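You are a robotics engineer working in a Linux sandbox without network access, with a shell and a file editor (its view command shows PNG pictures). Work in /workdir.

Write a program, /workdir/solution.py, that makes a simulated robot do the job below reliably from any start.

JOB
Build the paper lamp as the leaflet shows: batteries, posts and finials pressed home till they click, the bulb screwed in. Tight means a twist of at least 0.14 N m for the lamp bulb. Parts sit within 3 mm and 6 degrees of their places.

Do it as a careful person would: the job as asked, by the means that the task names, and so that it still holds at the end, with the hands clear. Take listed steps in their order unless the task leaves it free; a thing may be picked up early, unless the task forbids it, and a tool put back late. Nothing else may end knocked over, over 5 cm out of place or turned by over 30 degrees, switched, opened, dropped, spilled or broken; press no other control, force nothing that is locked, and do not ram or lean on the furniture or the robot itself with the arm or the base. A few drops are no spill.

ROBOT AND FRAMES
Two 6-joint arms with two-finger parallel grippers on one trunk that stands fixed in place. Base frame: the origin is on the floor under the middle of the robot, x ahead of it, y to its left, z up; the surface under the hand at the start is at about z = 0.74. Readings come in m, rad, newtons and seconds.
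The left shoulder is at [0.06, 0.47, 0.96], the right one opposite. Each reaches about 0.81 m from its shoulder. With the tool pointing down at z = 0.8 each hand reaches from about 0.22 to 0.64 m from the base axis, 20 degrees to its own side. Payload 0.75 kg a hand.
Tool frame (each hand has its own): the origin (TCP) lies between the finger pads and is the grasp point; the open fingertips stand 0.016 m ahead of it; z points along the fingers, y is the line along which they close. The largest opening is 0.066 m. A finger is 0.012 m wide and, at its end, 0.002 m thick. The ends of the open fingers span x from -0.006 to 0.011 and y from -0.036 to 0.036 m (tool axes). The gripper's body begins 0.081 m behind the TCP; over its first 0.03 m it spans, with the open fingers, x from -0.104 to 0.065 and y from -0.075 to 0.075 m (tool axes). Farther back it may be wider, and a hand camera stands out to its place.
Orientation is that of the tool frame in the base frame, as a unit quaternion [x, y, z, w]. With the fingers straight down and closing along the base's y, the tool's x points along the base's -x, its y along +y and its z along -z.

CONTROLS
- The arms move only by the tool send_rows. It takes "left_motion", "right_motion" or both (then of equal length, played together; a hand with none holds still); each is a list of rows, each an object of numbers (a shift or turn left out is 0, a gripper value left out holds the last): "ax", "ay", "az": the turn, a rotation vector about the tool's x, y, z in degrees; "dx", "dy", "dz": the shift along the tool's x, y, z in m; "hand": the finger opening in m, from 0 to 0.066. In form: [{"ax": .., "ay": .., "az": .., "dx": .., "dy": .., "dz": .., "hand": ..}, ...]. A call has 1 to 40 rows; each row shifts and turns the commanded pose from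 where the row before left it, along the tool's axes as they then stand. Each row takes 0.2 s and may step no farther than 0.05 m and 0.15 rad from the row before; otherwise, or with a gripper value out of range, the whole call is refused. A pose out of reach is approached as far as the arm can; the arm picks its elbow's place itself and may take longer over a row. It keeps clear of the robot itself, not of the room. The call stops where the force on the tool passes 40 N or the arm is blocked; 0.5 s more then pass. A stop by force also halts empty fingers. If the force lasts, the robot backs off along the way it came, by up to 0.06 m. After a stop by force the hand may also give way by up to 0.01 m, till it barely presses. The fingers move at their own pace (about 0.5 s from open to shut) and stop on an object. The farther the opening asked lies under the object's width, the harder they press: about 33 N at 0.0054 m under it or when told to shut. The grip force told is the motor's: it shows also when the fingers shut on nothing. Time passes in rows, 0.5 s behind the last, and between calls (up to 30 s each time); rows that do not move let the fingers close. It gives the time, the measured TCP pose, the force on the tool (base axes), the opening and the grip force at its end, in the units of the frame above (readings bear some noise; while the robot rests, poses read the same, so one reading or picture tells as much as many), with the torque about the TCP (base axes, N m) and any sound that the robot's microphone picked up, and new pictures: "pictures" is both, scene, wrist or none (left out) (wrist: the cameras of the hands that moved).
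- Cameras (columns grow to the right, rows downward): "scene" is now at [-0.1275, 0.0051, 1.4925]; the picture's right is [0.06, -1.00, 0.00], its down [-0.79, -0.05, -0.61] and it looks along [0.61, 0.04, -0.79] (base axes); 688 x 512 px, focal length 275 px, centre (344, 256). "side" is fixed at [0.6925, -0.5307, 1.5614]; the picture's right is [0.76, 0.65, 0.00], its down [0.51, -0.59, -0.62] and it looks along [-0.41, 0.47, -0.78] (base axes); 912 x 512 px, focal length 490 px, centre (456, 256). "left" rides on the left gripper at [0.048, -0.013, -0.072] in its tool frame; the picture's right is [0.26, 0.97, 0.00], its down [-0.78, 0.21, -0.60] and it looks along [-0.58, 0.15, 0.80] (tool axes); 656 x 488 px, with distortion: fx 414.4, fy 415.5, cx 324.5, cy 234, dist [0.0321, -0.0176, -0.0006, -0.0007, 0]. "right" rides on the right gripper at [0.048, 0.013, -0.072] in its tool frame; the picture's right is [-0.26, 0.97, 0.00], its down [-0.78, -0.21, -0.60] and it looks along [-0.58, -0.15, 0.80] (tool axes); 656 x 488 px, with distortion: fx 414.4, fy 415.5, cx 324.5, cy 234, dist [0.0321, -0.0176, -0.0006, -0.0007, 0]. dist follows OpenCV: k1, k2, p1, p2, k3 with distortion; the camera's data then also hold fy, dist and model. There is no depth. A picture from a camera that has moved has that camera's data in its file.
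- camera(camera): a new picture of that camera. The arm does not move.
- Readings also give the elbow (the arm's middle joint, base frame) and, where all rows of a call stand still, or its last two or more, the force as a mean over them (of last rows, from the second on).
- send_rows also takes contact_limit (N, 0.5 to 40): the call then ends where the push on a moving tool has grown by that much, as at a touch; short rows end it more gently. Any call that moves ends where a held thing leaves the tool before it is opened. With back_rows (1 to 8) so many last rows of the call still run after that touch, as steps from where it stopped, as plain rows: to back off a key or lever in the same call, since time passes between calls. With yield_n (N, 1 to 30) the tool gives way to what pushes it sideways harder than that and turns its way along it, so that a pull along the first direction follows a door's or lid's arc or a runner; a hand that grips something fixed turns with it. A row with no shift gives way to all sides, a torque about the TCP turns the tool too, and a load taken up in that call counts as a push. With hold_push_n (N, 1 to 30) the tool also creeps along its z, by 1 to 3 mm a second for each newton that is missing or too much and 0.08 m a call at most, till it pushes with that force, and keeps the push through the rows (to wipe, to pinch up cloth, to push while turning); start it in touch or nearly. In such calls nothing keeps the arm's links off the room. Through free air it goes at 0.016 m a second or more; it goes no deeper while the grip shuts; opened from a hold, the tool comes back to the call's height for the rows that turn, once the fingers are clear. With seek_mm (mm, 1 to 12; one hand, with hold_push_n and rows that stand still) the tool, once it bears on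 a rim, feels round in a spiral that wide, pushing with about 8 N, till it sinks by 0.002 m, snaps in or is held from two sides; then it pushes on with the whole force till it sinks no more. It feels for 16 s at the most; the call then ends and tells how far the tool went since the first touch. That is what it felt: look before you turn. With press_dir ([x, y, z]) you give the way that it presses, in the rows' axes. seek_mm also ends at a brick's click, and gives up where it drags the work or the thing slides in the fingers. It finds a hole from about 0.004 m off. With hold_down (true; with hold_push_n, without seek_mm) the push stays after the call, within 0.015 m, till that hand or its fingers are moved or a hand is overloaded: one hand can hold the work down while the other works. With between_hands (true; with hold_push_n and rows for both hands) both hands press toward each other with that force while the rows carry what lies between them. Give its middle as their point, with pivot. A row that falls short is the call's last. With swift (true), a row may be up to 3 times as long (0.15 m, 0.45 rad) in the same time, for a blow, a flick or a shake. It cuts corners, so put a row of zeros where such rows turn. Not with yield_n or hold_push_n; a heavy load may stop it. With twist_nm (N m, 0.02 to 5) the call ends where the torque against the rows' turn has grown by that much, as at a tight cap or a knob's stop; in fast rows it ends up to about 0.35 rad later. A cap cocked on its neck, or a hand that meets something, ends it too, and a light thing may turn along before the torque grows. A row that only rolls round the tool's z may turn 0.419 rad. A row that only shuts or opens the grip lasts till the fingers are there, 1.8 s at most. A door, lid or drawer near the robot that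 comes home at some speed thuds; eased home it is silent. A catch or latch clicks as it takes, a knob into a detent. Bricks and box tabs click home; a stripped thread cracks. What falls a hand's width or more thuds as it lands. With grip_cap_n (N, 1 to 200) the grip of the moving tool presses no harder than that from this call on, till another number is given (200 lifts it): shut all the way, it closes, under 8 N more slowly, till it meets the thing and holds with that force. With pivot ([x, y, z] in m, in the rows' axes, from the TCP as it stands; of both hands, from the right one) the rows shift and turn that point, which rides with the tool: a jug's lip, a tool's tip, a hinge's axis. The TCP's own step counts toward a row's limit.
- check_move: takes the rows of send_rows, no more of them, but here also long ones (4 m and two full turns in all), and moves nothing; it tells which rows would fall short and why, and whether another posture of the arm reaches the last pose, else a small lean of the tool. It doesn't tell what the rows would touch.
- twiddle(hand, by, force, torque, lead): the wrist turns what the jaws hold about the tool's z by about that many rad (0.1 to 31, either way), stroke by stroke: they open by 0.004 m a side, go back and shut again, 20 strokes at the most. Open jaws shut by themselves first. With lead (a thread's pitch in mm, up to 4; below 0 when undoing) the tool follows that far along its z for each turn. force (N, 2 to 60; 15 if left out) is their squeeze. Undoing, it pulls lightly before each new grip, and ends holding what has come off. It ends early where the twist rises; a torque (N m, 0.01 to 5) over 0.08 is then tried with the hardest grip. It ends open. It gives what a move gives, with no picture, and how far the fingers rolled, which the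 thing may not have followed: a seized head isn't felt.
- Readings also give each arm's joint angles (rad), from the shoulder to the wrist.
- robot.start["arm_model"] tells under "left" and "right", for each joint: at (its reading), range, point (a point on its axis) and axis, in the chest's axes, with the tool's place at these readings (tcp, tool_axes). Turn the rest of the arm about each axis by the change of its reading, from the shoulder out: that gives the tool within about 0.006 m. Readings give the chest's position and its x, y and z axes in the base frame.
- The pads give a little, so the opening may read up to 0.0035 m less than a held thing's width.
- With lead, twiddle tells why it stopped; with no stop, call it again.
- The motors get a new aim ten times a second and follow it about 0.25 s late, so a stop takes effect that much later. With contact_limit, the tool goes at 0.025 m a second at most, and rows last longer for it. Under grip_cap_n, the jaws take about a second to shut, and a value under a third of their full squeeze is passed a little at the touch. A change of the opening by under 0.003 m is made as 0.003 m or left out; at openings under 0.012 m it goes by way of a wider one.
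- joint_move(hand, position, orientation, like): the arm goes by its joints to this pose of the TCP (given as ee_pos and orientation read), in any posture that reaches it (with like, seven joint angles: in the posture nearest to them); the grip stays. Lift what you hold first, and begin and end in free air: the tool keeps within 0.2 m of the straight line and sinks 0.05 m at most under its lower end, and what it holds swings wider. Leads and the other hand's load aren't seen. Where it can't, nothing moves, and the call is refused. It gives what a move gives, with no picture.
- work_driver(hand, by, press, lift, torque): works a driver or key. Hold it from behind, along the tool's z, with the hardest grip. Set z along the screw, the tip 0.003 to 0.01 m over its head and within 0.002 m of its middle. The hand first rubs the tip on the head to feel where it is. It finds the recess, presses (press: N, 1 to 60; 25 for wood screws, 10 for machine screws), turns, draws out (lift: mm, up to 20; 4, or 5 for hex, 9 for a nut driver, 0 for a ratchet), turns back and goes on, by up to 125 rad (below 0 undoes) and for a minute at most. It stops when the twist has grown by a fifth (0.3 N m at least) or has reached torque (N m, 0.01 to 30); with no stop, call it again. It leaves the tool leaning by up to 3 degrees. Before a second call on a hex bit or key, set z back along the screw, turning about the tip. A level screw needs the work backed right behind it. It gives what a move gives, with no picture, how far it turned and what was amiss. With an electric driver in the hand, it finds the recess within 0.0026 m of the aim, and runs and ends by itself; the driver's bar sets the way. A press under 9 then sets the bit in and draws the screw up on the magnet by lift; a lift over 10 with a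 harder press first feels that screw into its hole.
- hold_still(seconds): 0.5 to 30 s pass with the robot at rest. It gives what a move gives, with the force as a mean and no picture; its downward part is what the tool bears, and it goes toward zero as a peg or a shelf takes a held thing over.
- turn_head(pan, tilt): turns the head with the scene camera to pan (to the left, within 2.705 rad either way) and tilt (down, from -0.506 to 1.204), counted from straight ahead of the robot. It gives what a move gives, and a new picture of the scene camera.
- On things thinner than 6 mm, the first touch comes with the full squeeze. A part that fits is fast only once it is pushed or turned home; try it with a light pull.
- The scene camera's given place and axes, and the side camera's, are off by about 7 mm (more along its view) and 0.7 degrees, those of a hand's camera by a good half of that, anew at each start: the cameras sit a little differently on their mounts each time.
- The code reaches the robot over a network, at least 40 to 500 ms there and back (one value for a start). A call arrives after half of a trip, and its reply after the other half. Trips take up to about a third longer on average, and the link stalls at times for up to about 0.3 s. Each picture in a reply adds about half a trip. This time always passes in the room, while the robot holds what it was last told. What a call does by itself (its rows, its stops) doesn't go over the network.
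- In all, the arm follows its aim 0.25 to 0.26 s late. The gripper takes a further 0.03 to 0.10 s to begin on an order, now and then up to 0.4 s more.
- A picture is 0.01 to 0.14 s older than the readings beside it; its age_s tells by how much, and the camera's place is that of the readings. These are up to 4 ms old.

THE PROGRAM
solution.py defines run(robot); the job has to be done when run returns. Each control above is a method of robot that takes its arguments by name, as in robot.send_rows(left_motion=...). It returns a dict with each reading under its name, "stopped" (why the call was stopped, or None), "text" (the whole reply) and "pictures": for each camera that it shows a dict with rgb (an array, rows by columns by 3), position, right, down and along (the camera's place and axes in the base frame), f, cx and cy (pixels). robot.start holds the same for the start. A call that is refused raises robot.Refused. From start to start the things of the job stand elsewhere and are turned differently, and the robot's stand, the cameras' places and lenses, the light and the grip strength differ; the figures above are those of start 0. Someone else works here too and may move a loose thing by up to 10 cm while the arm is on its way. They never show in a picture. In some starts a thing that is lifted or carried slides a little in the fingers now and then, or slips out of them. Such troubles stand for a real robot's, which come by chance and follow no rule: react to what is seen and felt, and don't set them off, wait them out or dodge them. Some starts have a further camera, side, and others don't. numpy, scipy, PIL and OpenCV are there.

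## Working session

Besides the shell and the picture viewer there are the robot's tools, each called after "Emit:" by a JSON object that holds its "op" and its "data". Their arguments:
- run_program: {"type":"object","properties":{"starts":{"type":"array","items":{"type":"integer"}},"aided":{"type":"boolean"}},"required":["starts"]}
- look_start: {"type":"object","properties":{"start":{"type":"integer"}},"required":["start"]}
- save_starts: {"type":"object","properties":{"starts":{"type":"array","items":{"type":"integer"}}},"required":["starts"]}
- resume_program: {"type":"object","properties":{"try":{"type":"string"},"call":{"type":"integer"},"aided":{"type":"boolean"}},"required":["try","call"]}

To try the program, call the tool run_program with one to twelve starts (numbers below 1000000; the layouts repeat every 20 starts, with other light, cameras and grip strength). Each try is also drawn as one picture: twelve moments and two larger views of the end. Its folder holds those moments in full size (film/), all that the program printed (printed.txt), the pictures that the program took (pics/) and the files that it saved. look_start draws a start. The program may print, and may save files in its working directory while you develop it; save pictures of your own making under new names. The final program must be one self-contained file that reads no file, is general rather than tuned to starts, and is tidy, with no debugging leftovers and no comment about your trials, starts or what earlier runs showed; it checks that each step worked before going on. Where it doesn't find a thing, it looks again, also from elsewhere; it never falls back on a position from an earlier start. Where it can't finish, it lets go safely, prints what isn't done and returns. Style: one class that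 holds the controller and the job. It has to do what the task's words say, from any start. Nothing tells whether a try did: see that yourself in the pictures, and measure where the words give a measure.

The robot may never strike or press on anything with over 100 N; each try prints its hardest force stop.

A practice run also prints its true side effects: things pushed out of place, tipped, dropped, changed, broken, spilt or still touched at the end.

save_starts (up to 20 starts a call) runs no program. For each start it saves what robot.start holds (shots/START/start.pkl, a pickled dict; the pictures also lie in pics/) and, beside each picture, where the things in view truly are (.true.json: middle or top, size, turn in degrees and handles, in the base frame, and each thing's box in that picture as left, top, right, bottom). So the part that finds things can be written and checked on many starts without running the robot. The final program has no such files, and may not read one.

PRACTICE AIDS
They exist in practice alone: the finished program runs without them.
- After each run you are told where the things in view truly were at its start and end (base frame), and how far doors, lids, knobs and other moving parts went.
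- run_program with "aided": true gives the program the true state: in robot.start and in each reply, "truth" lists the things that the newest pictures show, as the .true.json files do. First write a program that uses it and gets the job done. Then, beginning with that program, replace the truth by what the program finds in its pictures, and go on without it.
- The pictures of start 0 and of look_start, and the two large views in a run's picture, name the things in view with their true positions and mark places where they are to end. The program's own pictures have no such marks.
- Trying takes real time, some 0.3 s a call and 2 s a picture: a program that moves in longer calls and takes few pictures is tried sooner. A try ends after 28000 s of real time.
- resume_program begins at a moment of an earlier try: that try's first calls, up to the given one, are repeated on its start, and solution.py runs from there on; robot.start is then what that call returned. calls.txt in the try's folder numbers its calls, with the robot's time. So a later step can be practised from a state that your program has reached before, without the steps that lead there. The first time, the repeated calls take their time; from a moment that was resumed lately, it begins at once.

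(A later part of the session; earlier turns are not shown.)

View /workdir/v/end.png

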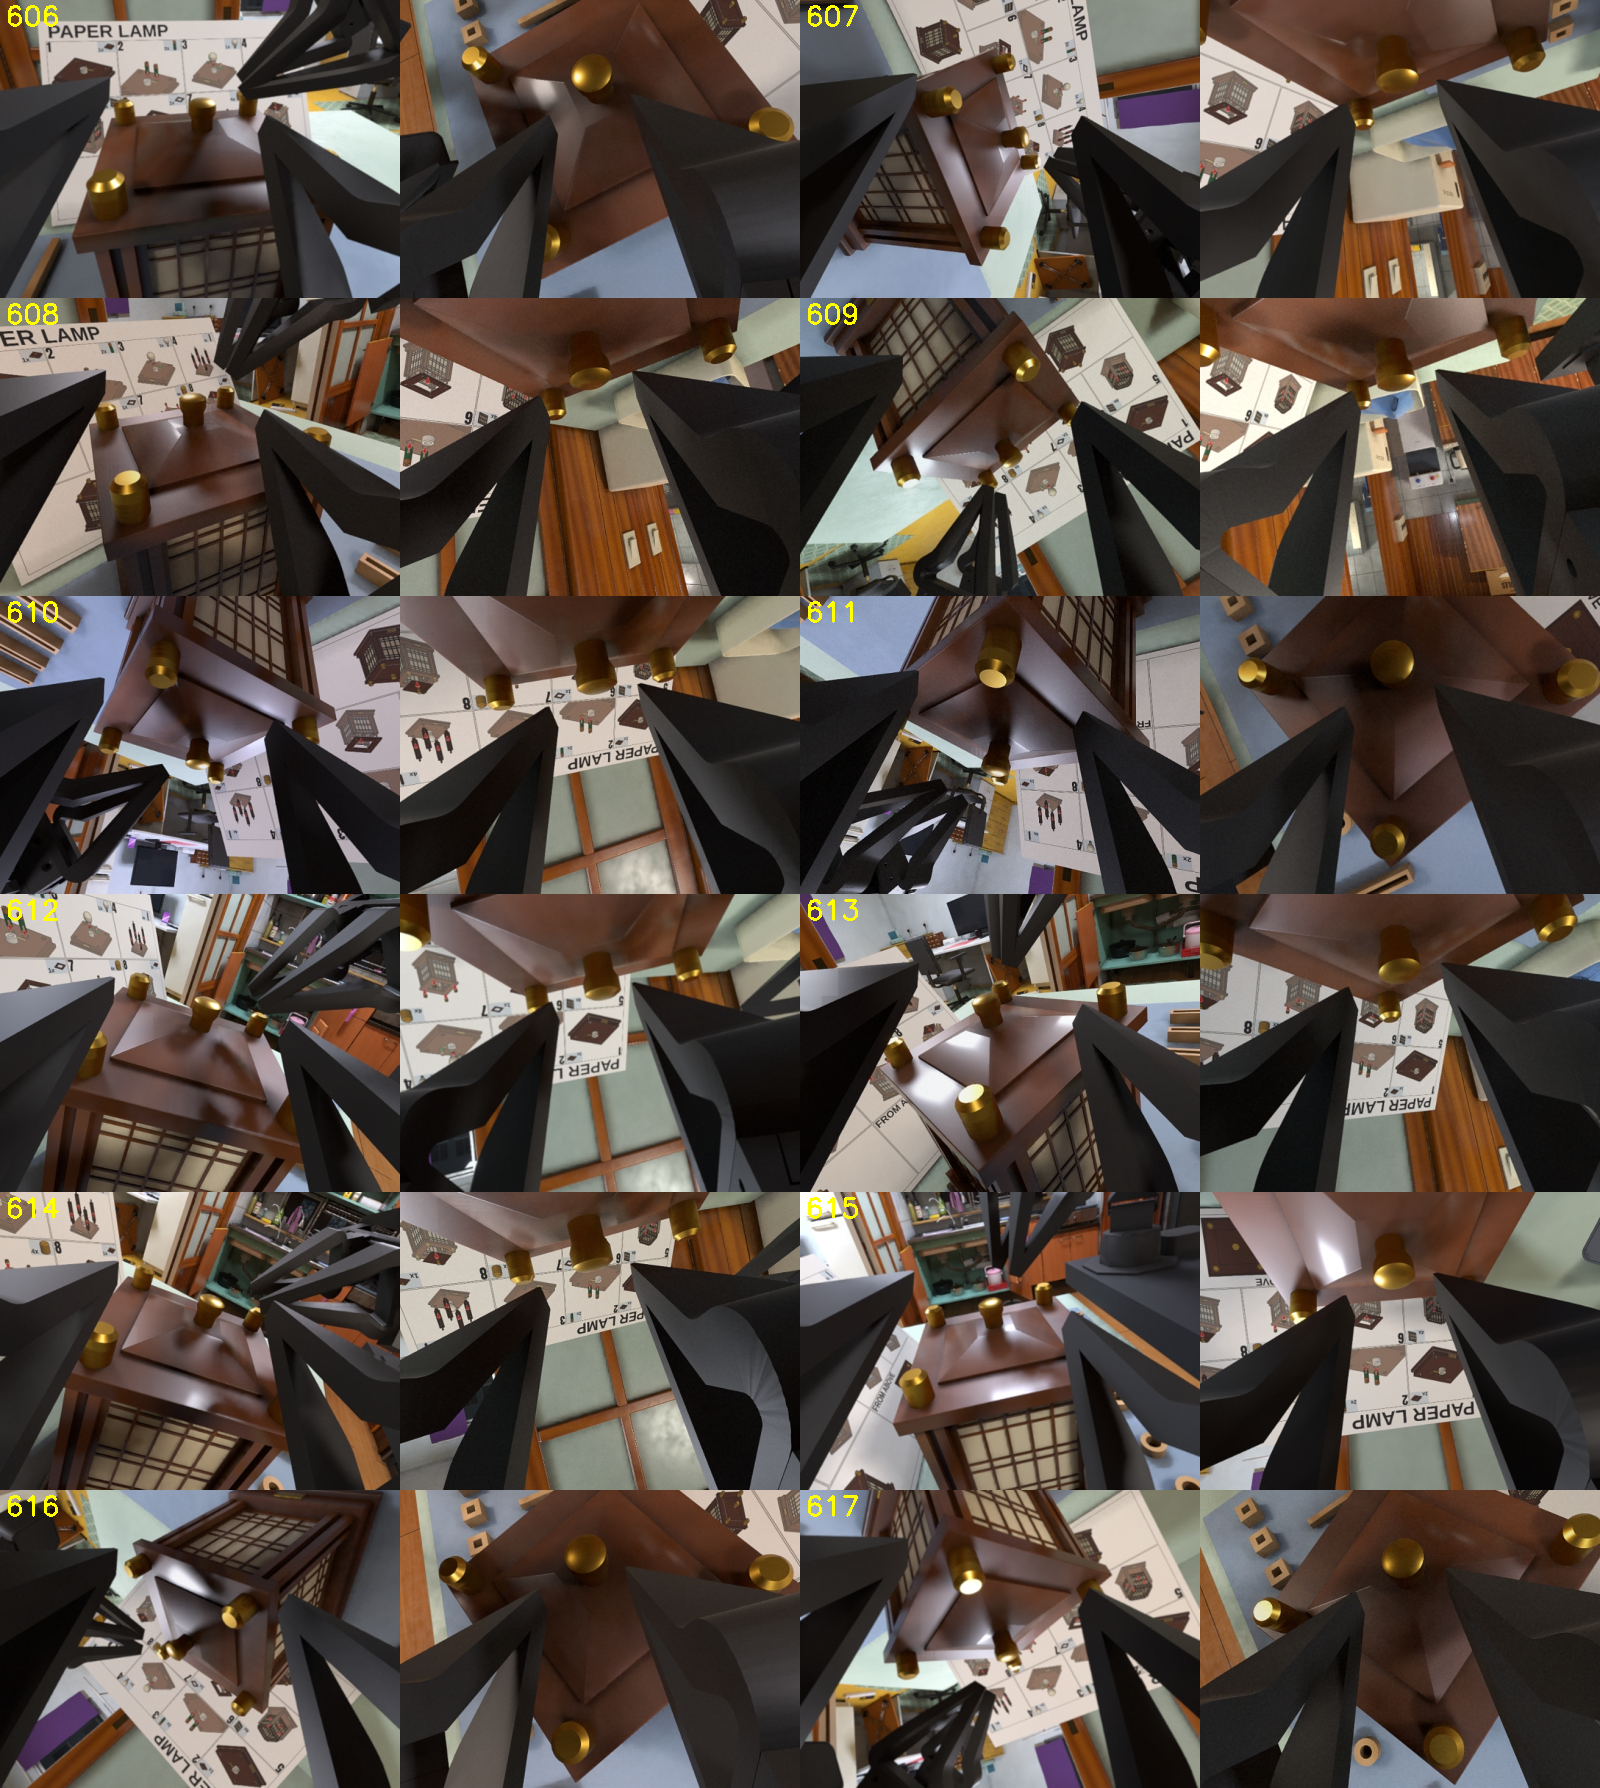

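View /workdir/v/b615.png

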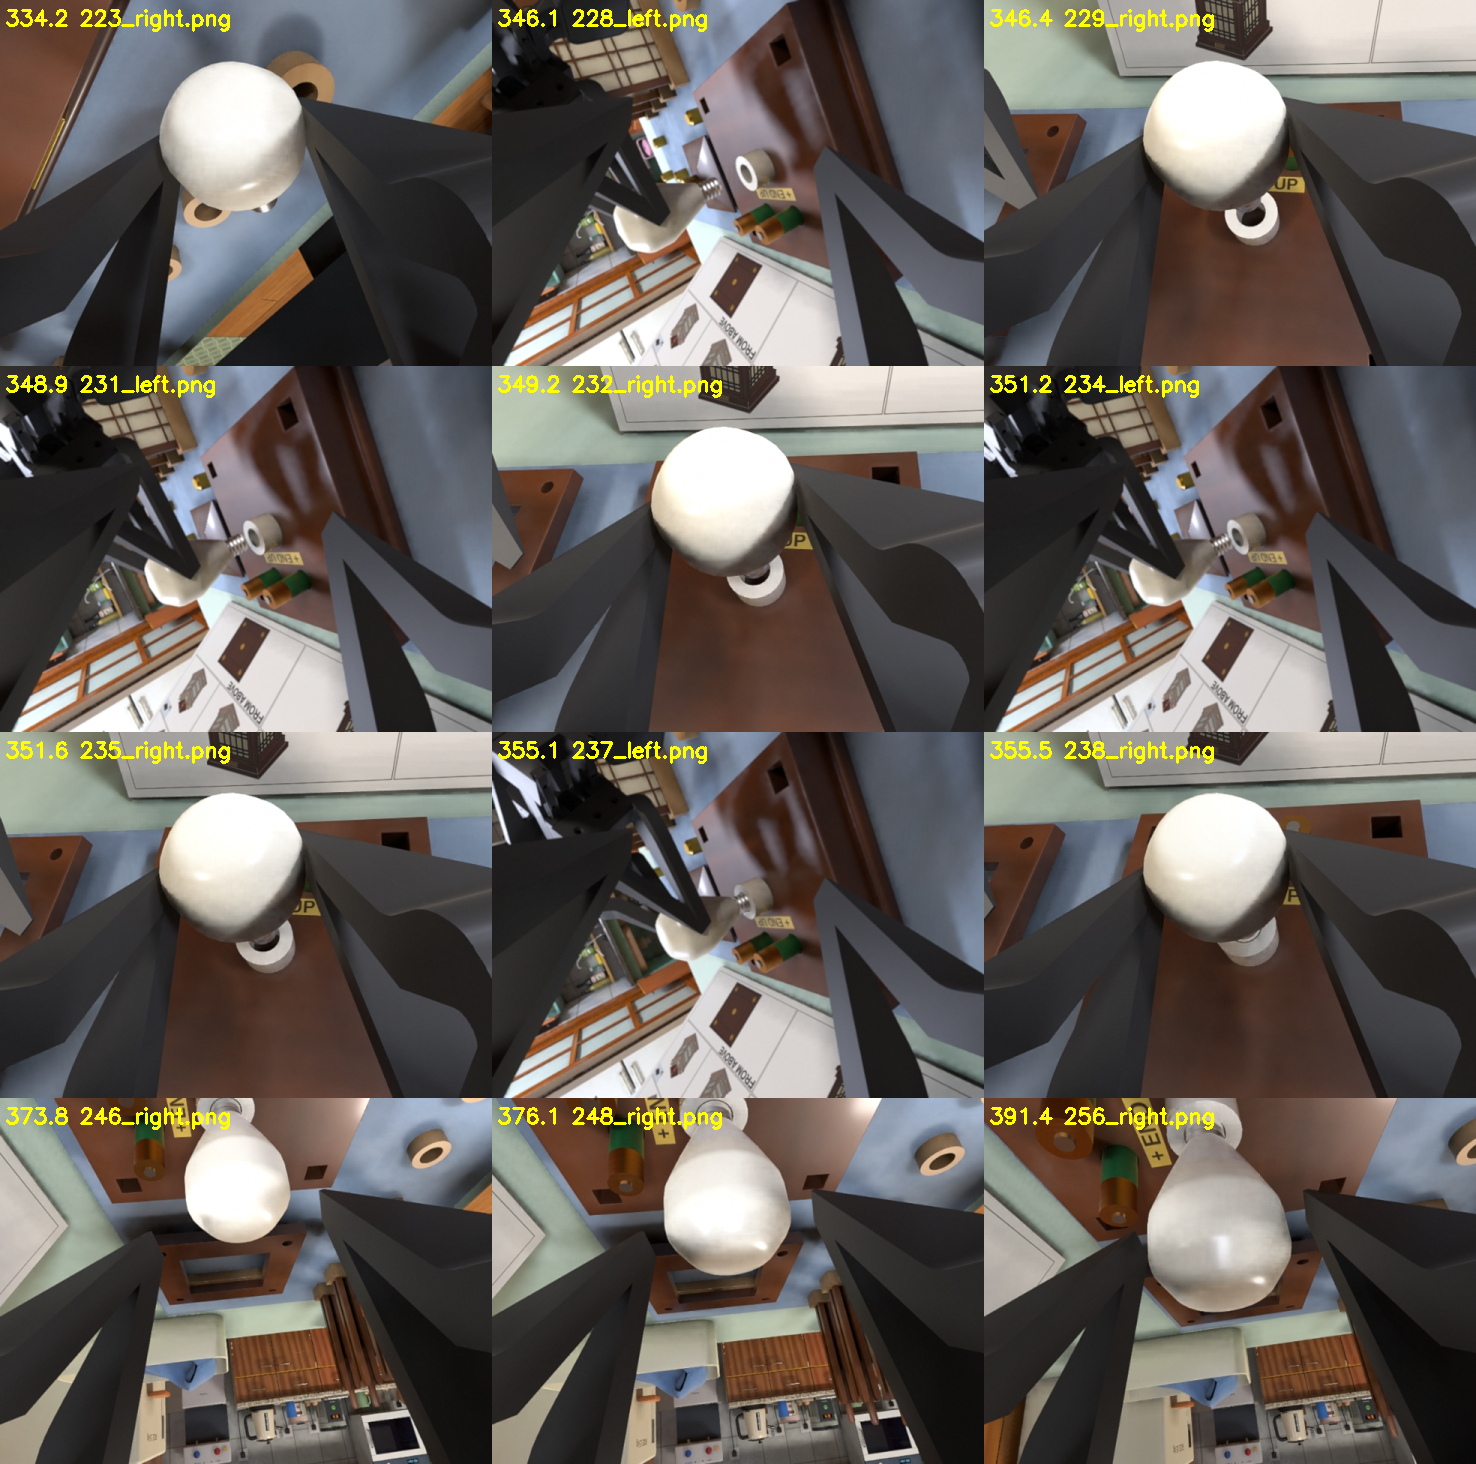

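```bash
cd /workdir && cmp solution.py runs/028_start617/solution.py && echo "identical to the tried file"; grep -n "^import\|^from\|^class \|^def run" solution.py; grep -n -i "truth\|open(\|pickle\|\.json\|imwrite\|debug\|TODO\|earlier run\|layout" solution.py; grep -n "print(" solution.py; tail -5 solution.py; cat runs/028_start*/printed.txt | sort | uniq -c | sort -rn
```

```text
identical to the tried file
6:from contextlib import suppress
7:from functools import partial
8:from itertools import product
9:from types import SimpleNamespace as Record
11:import cv2
12:import numpy as np
13:from scipy.spatial.transform import Rotation
845:class LampBuilder:
2196:def run(robot):
657:LAYOUT = [(BASE, pose()), (FRAME, shift(0, 0.22, 0.012)), *((POST, shift(x, y, 0.001)) for x, y in POST_STANDS),
1197:        layout = [node(T, kit, kind) for kind, T in [(GROUND, pose()), (HOLDERS, pose())] + LAYOUT]
1200:        seen = edges(view, layout, layout)
1202:        points = np.array([apply(layout[body].T, point) for body, point in zip(seen.body[pick], seen.local[pick])])
1213:        search([edges(view, layout + hands, layout)], free, covariance, self.rng)
1214:        share, _ = support(fit([(view, layout + hands, layout)], free, start, covariance, reaches=(3, 2.5, 2)))
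1227:        for kind, T in LAYOUT:
2083:            print(f'Setback: {trouble}.')
2193:        print('The lamp is built.' if finished else f'Not put in: {listed}.')


def run(robot):
    cv2.setNumThreads(1)
    LampBuilder(robot).build()
     12 The lamp is built.
      8 Setback: no battery is within reach.
      5 Setback: the finial lies another way round than it seemed.
      3 Setback: the battery is not where it was.
      2 Setback: the panel does not go in.
      2 Setback: the finial is not where it was.
      2 Setback: the bulb is not where it was.
      2 Setback: the battery slipped out of the jaws.
      1 Setback: the roof slipped out of the jaws.
      1 Setback: the roof does not go in.
      1 Setback: the right arm was stopped.
      1 Setback: the right arm fell short.
      1 Setback: the post does not go in.
      1 Setback: the panel is not where it was.
      1 Setback: the jaws missed the battery.
      1 Setback: the bulb lies another way round than it seemed.
      1 Setback: the battery sticks.
      1 Setback: the base is not where it was.
      1 Setback: a straight way is out of reach.
```

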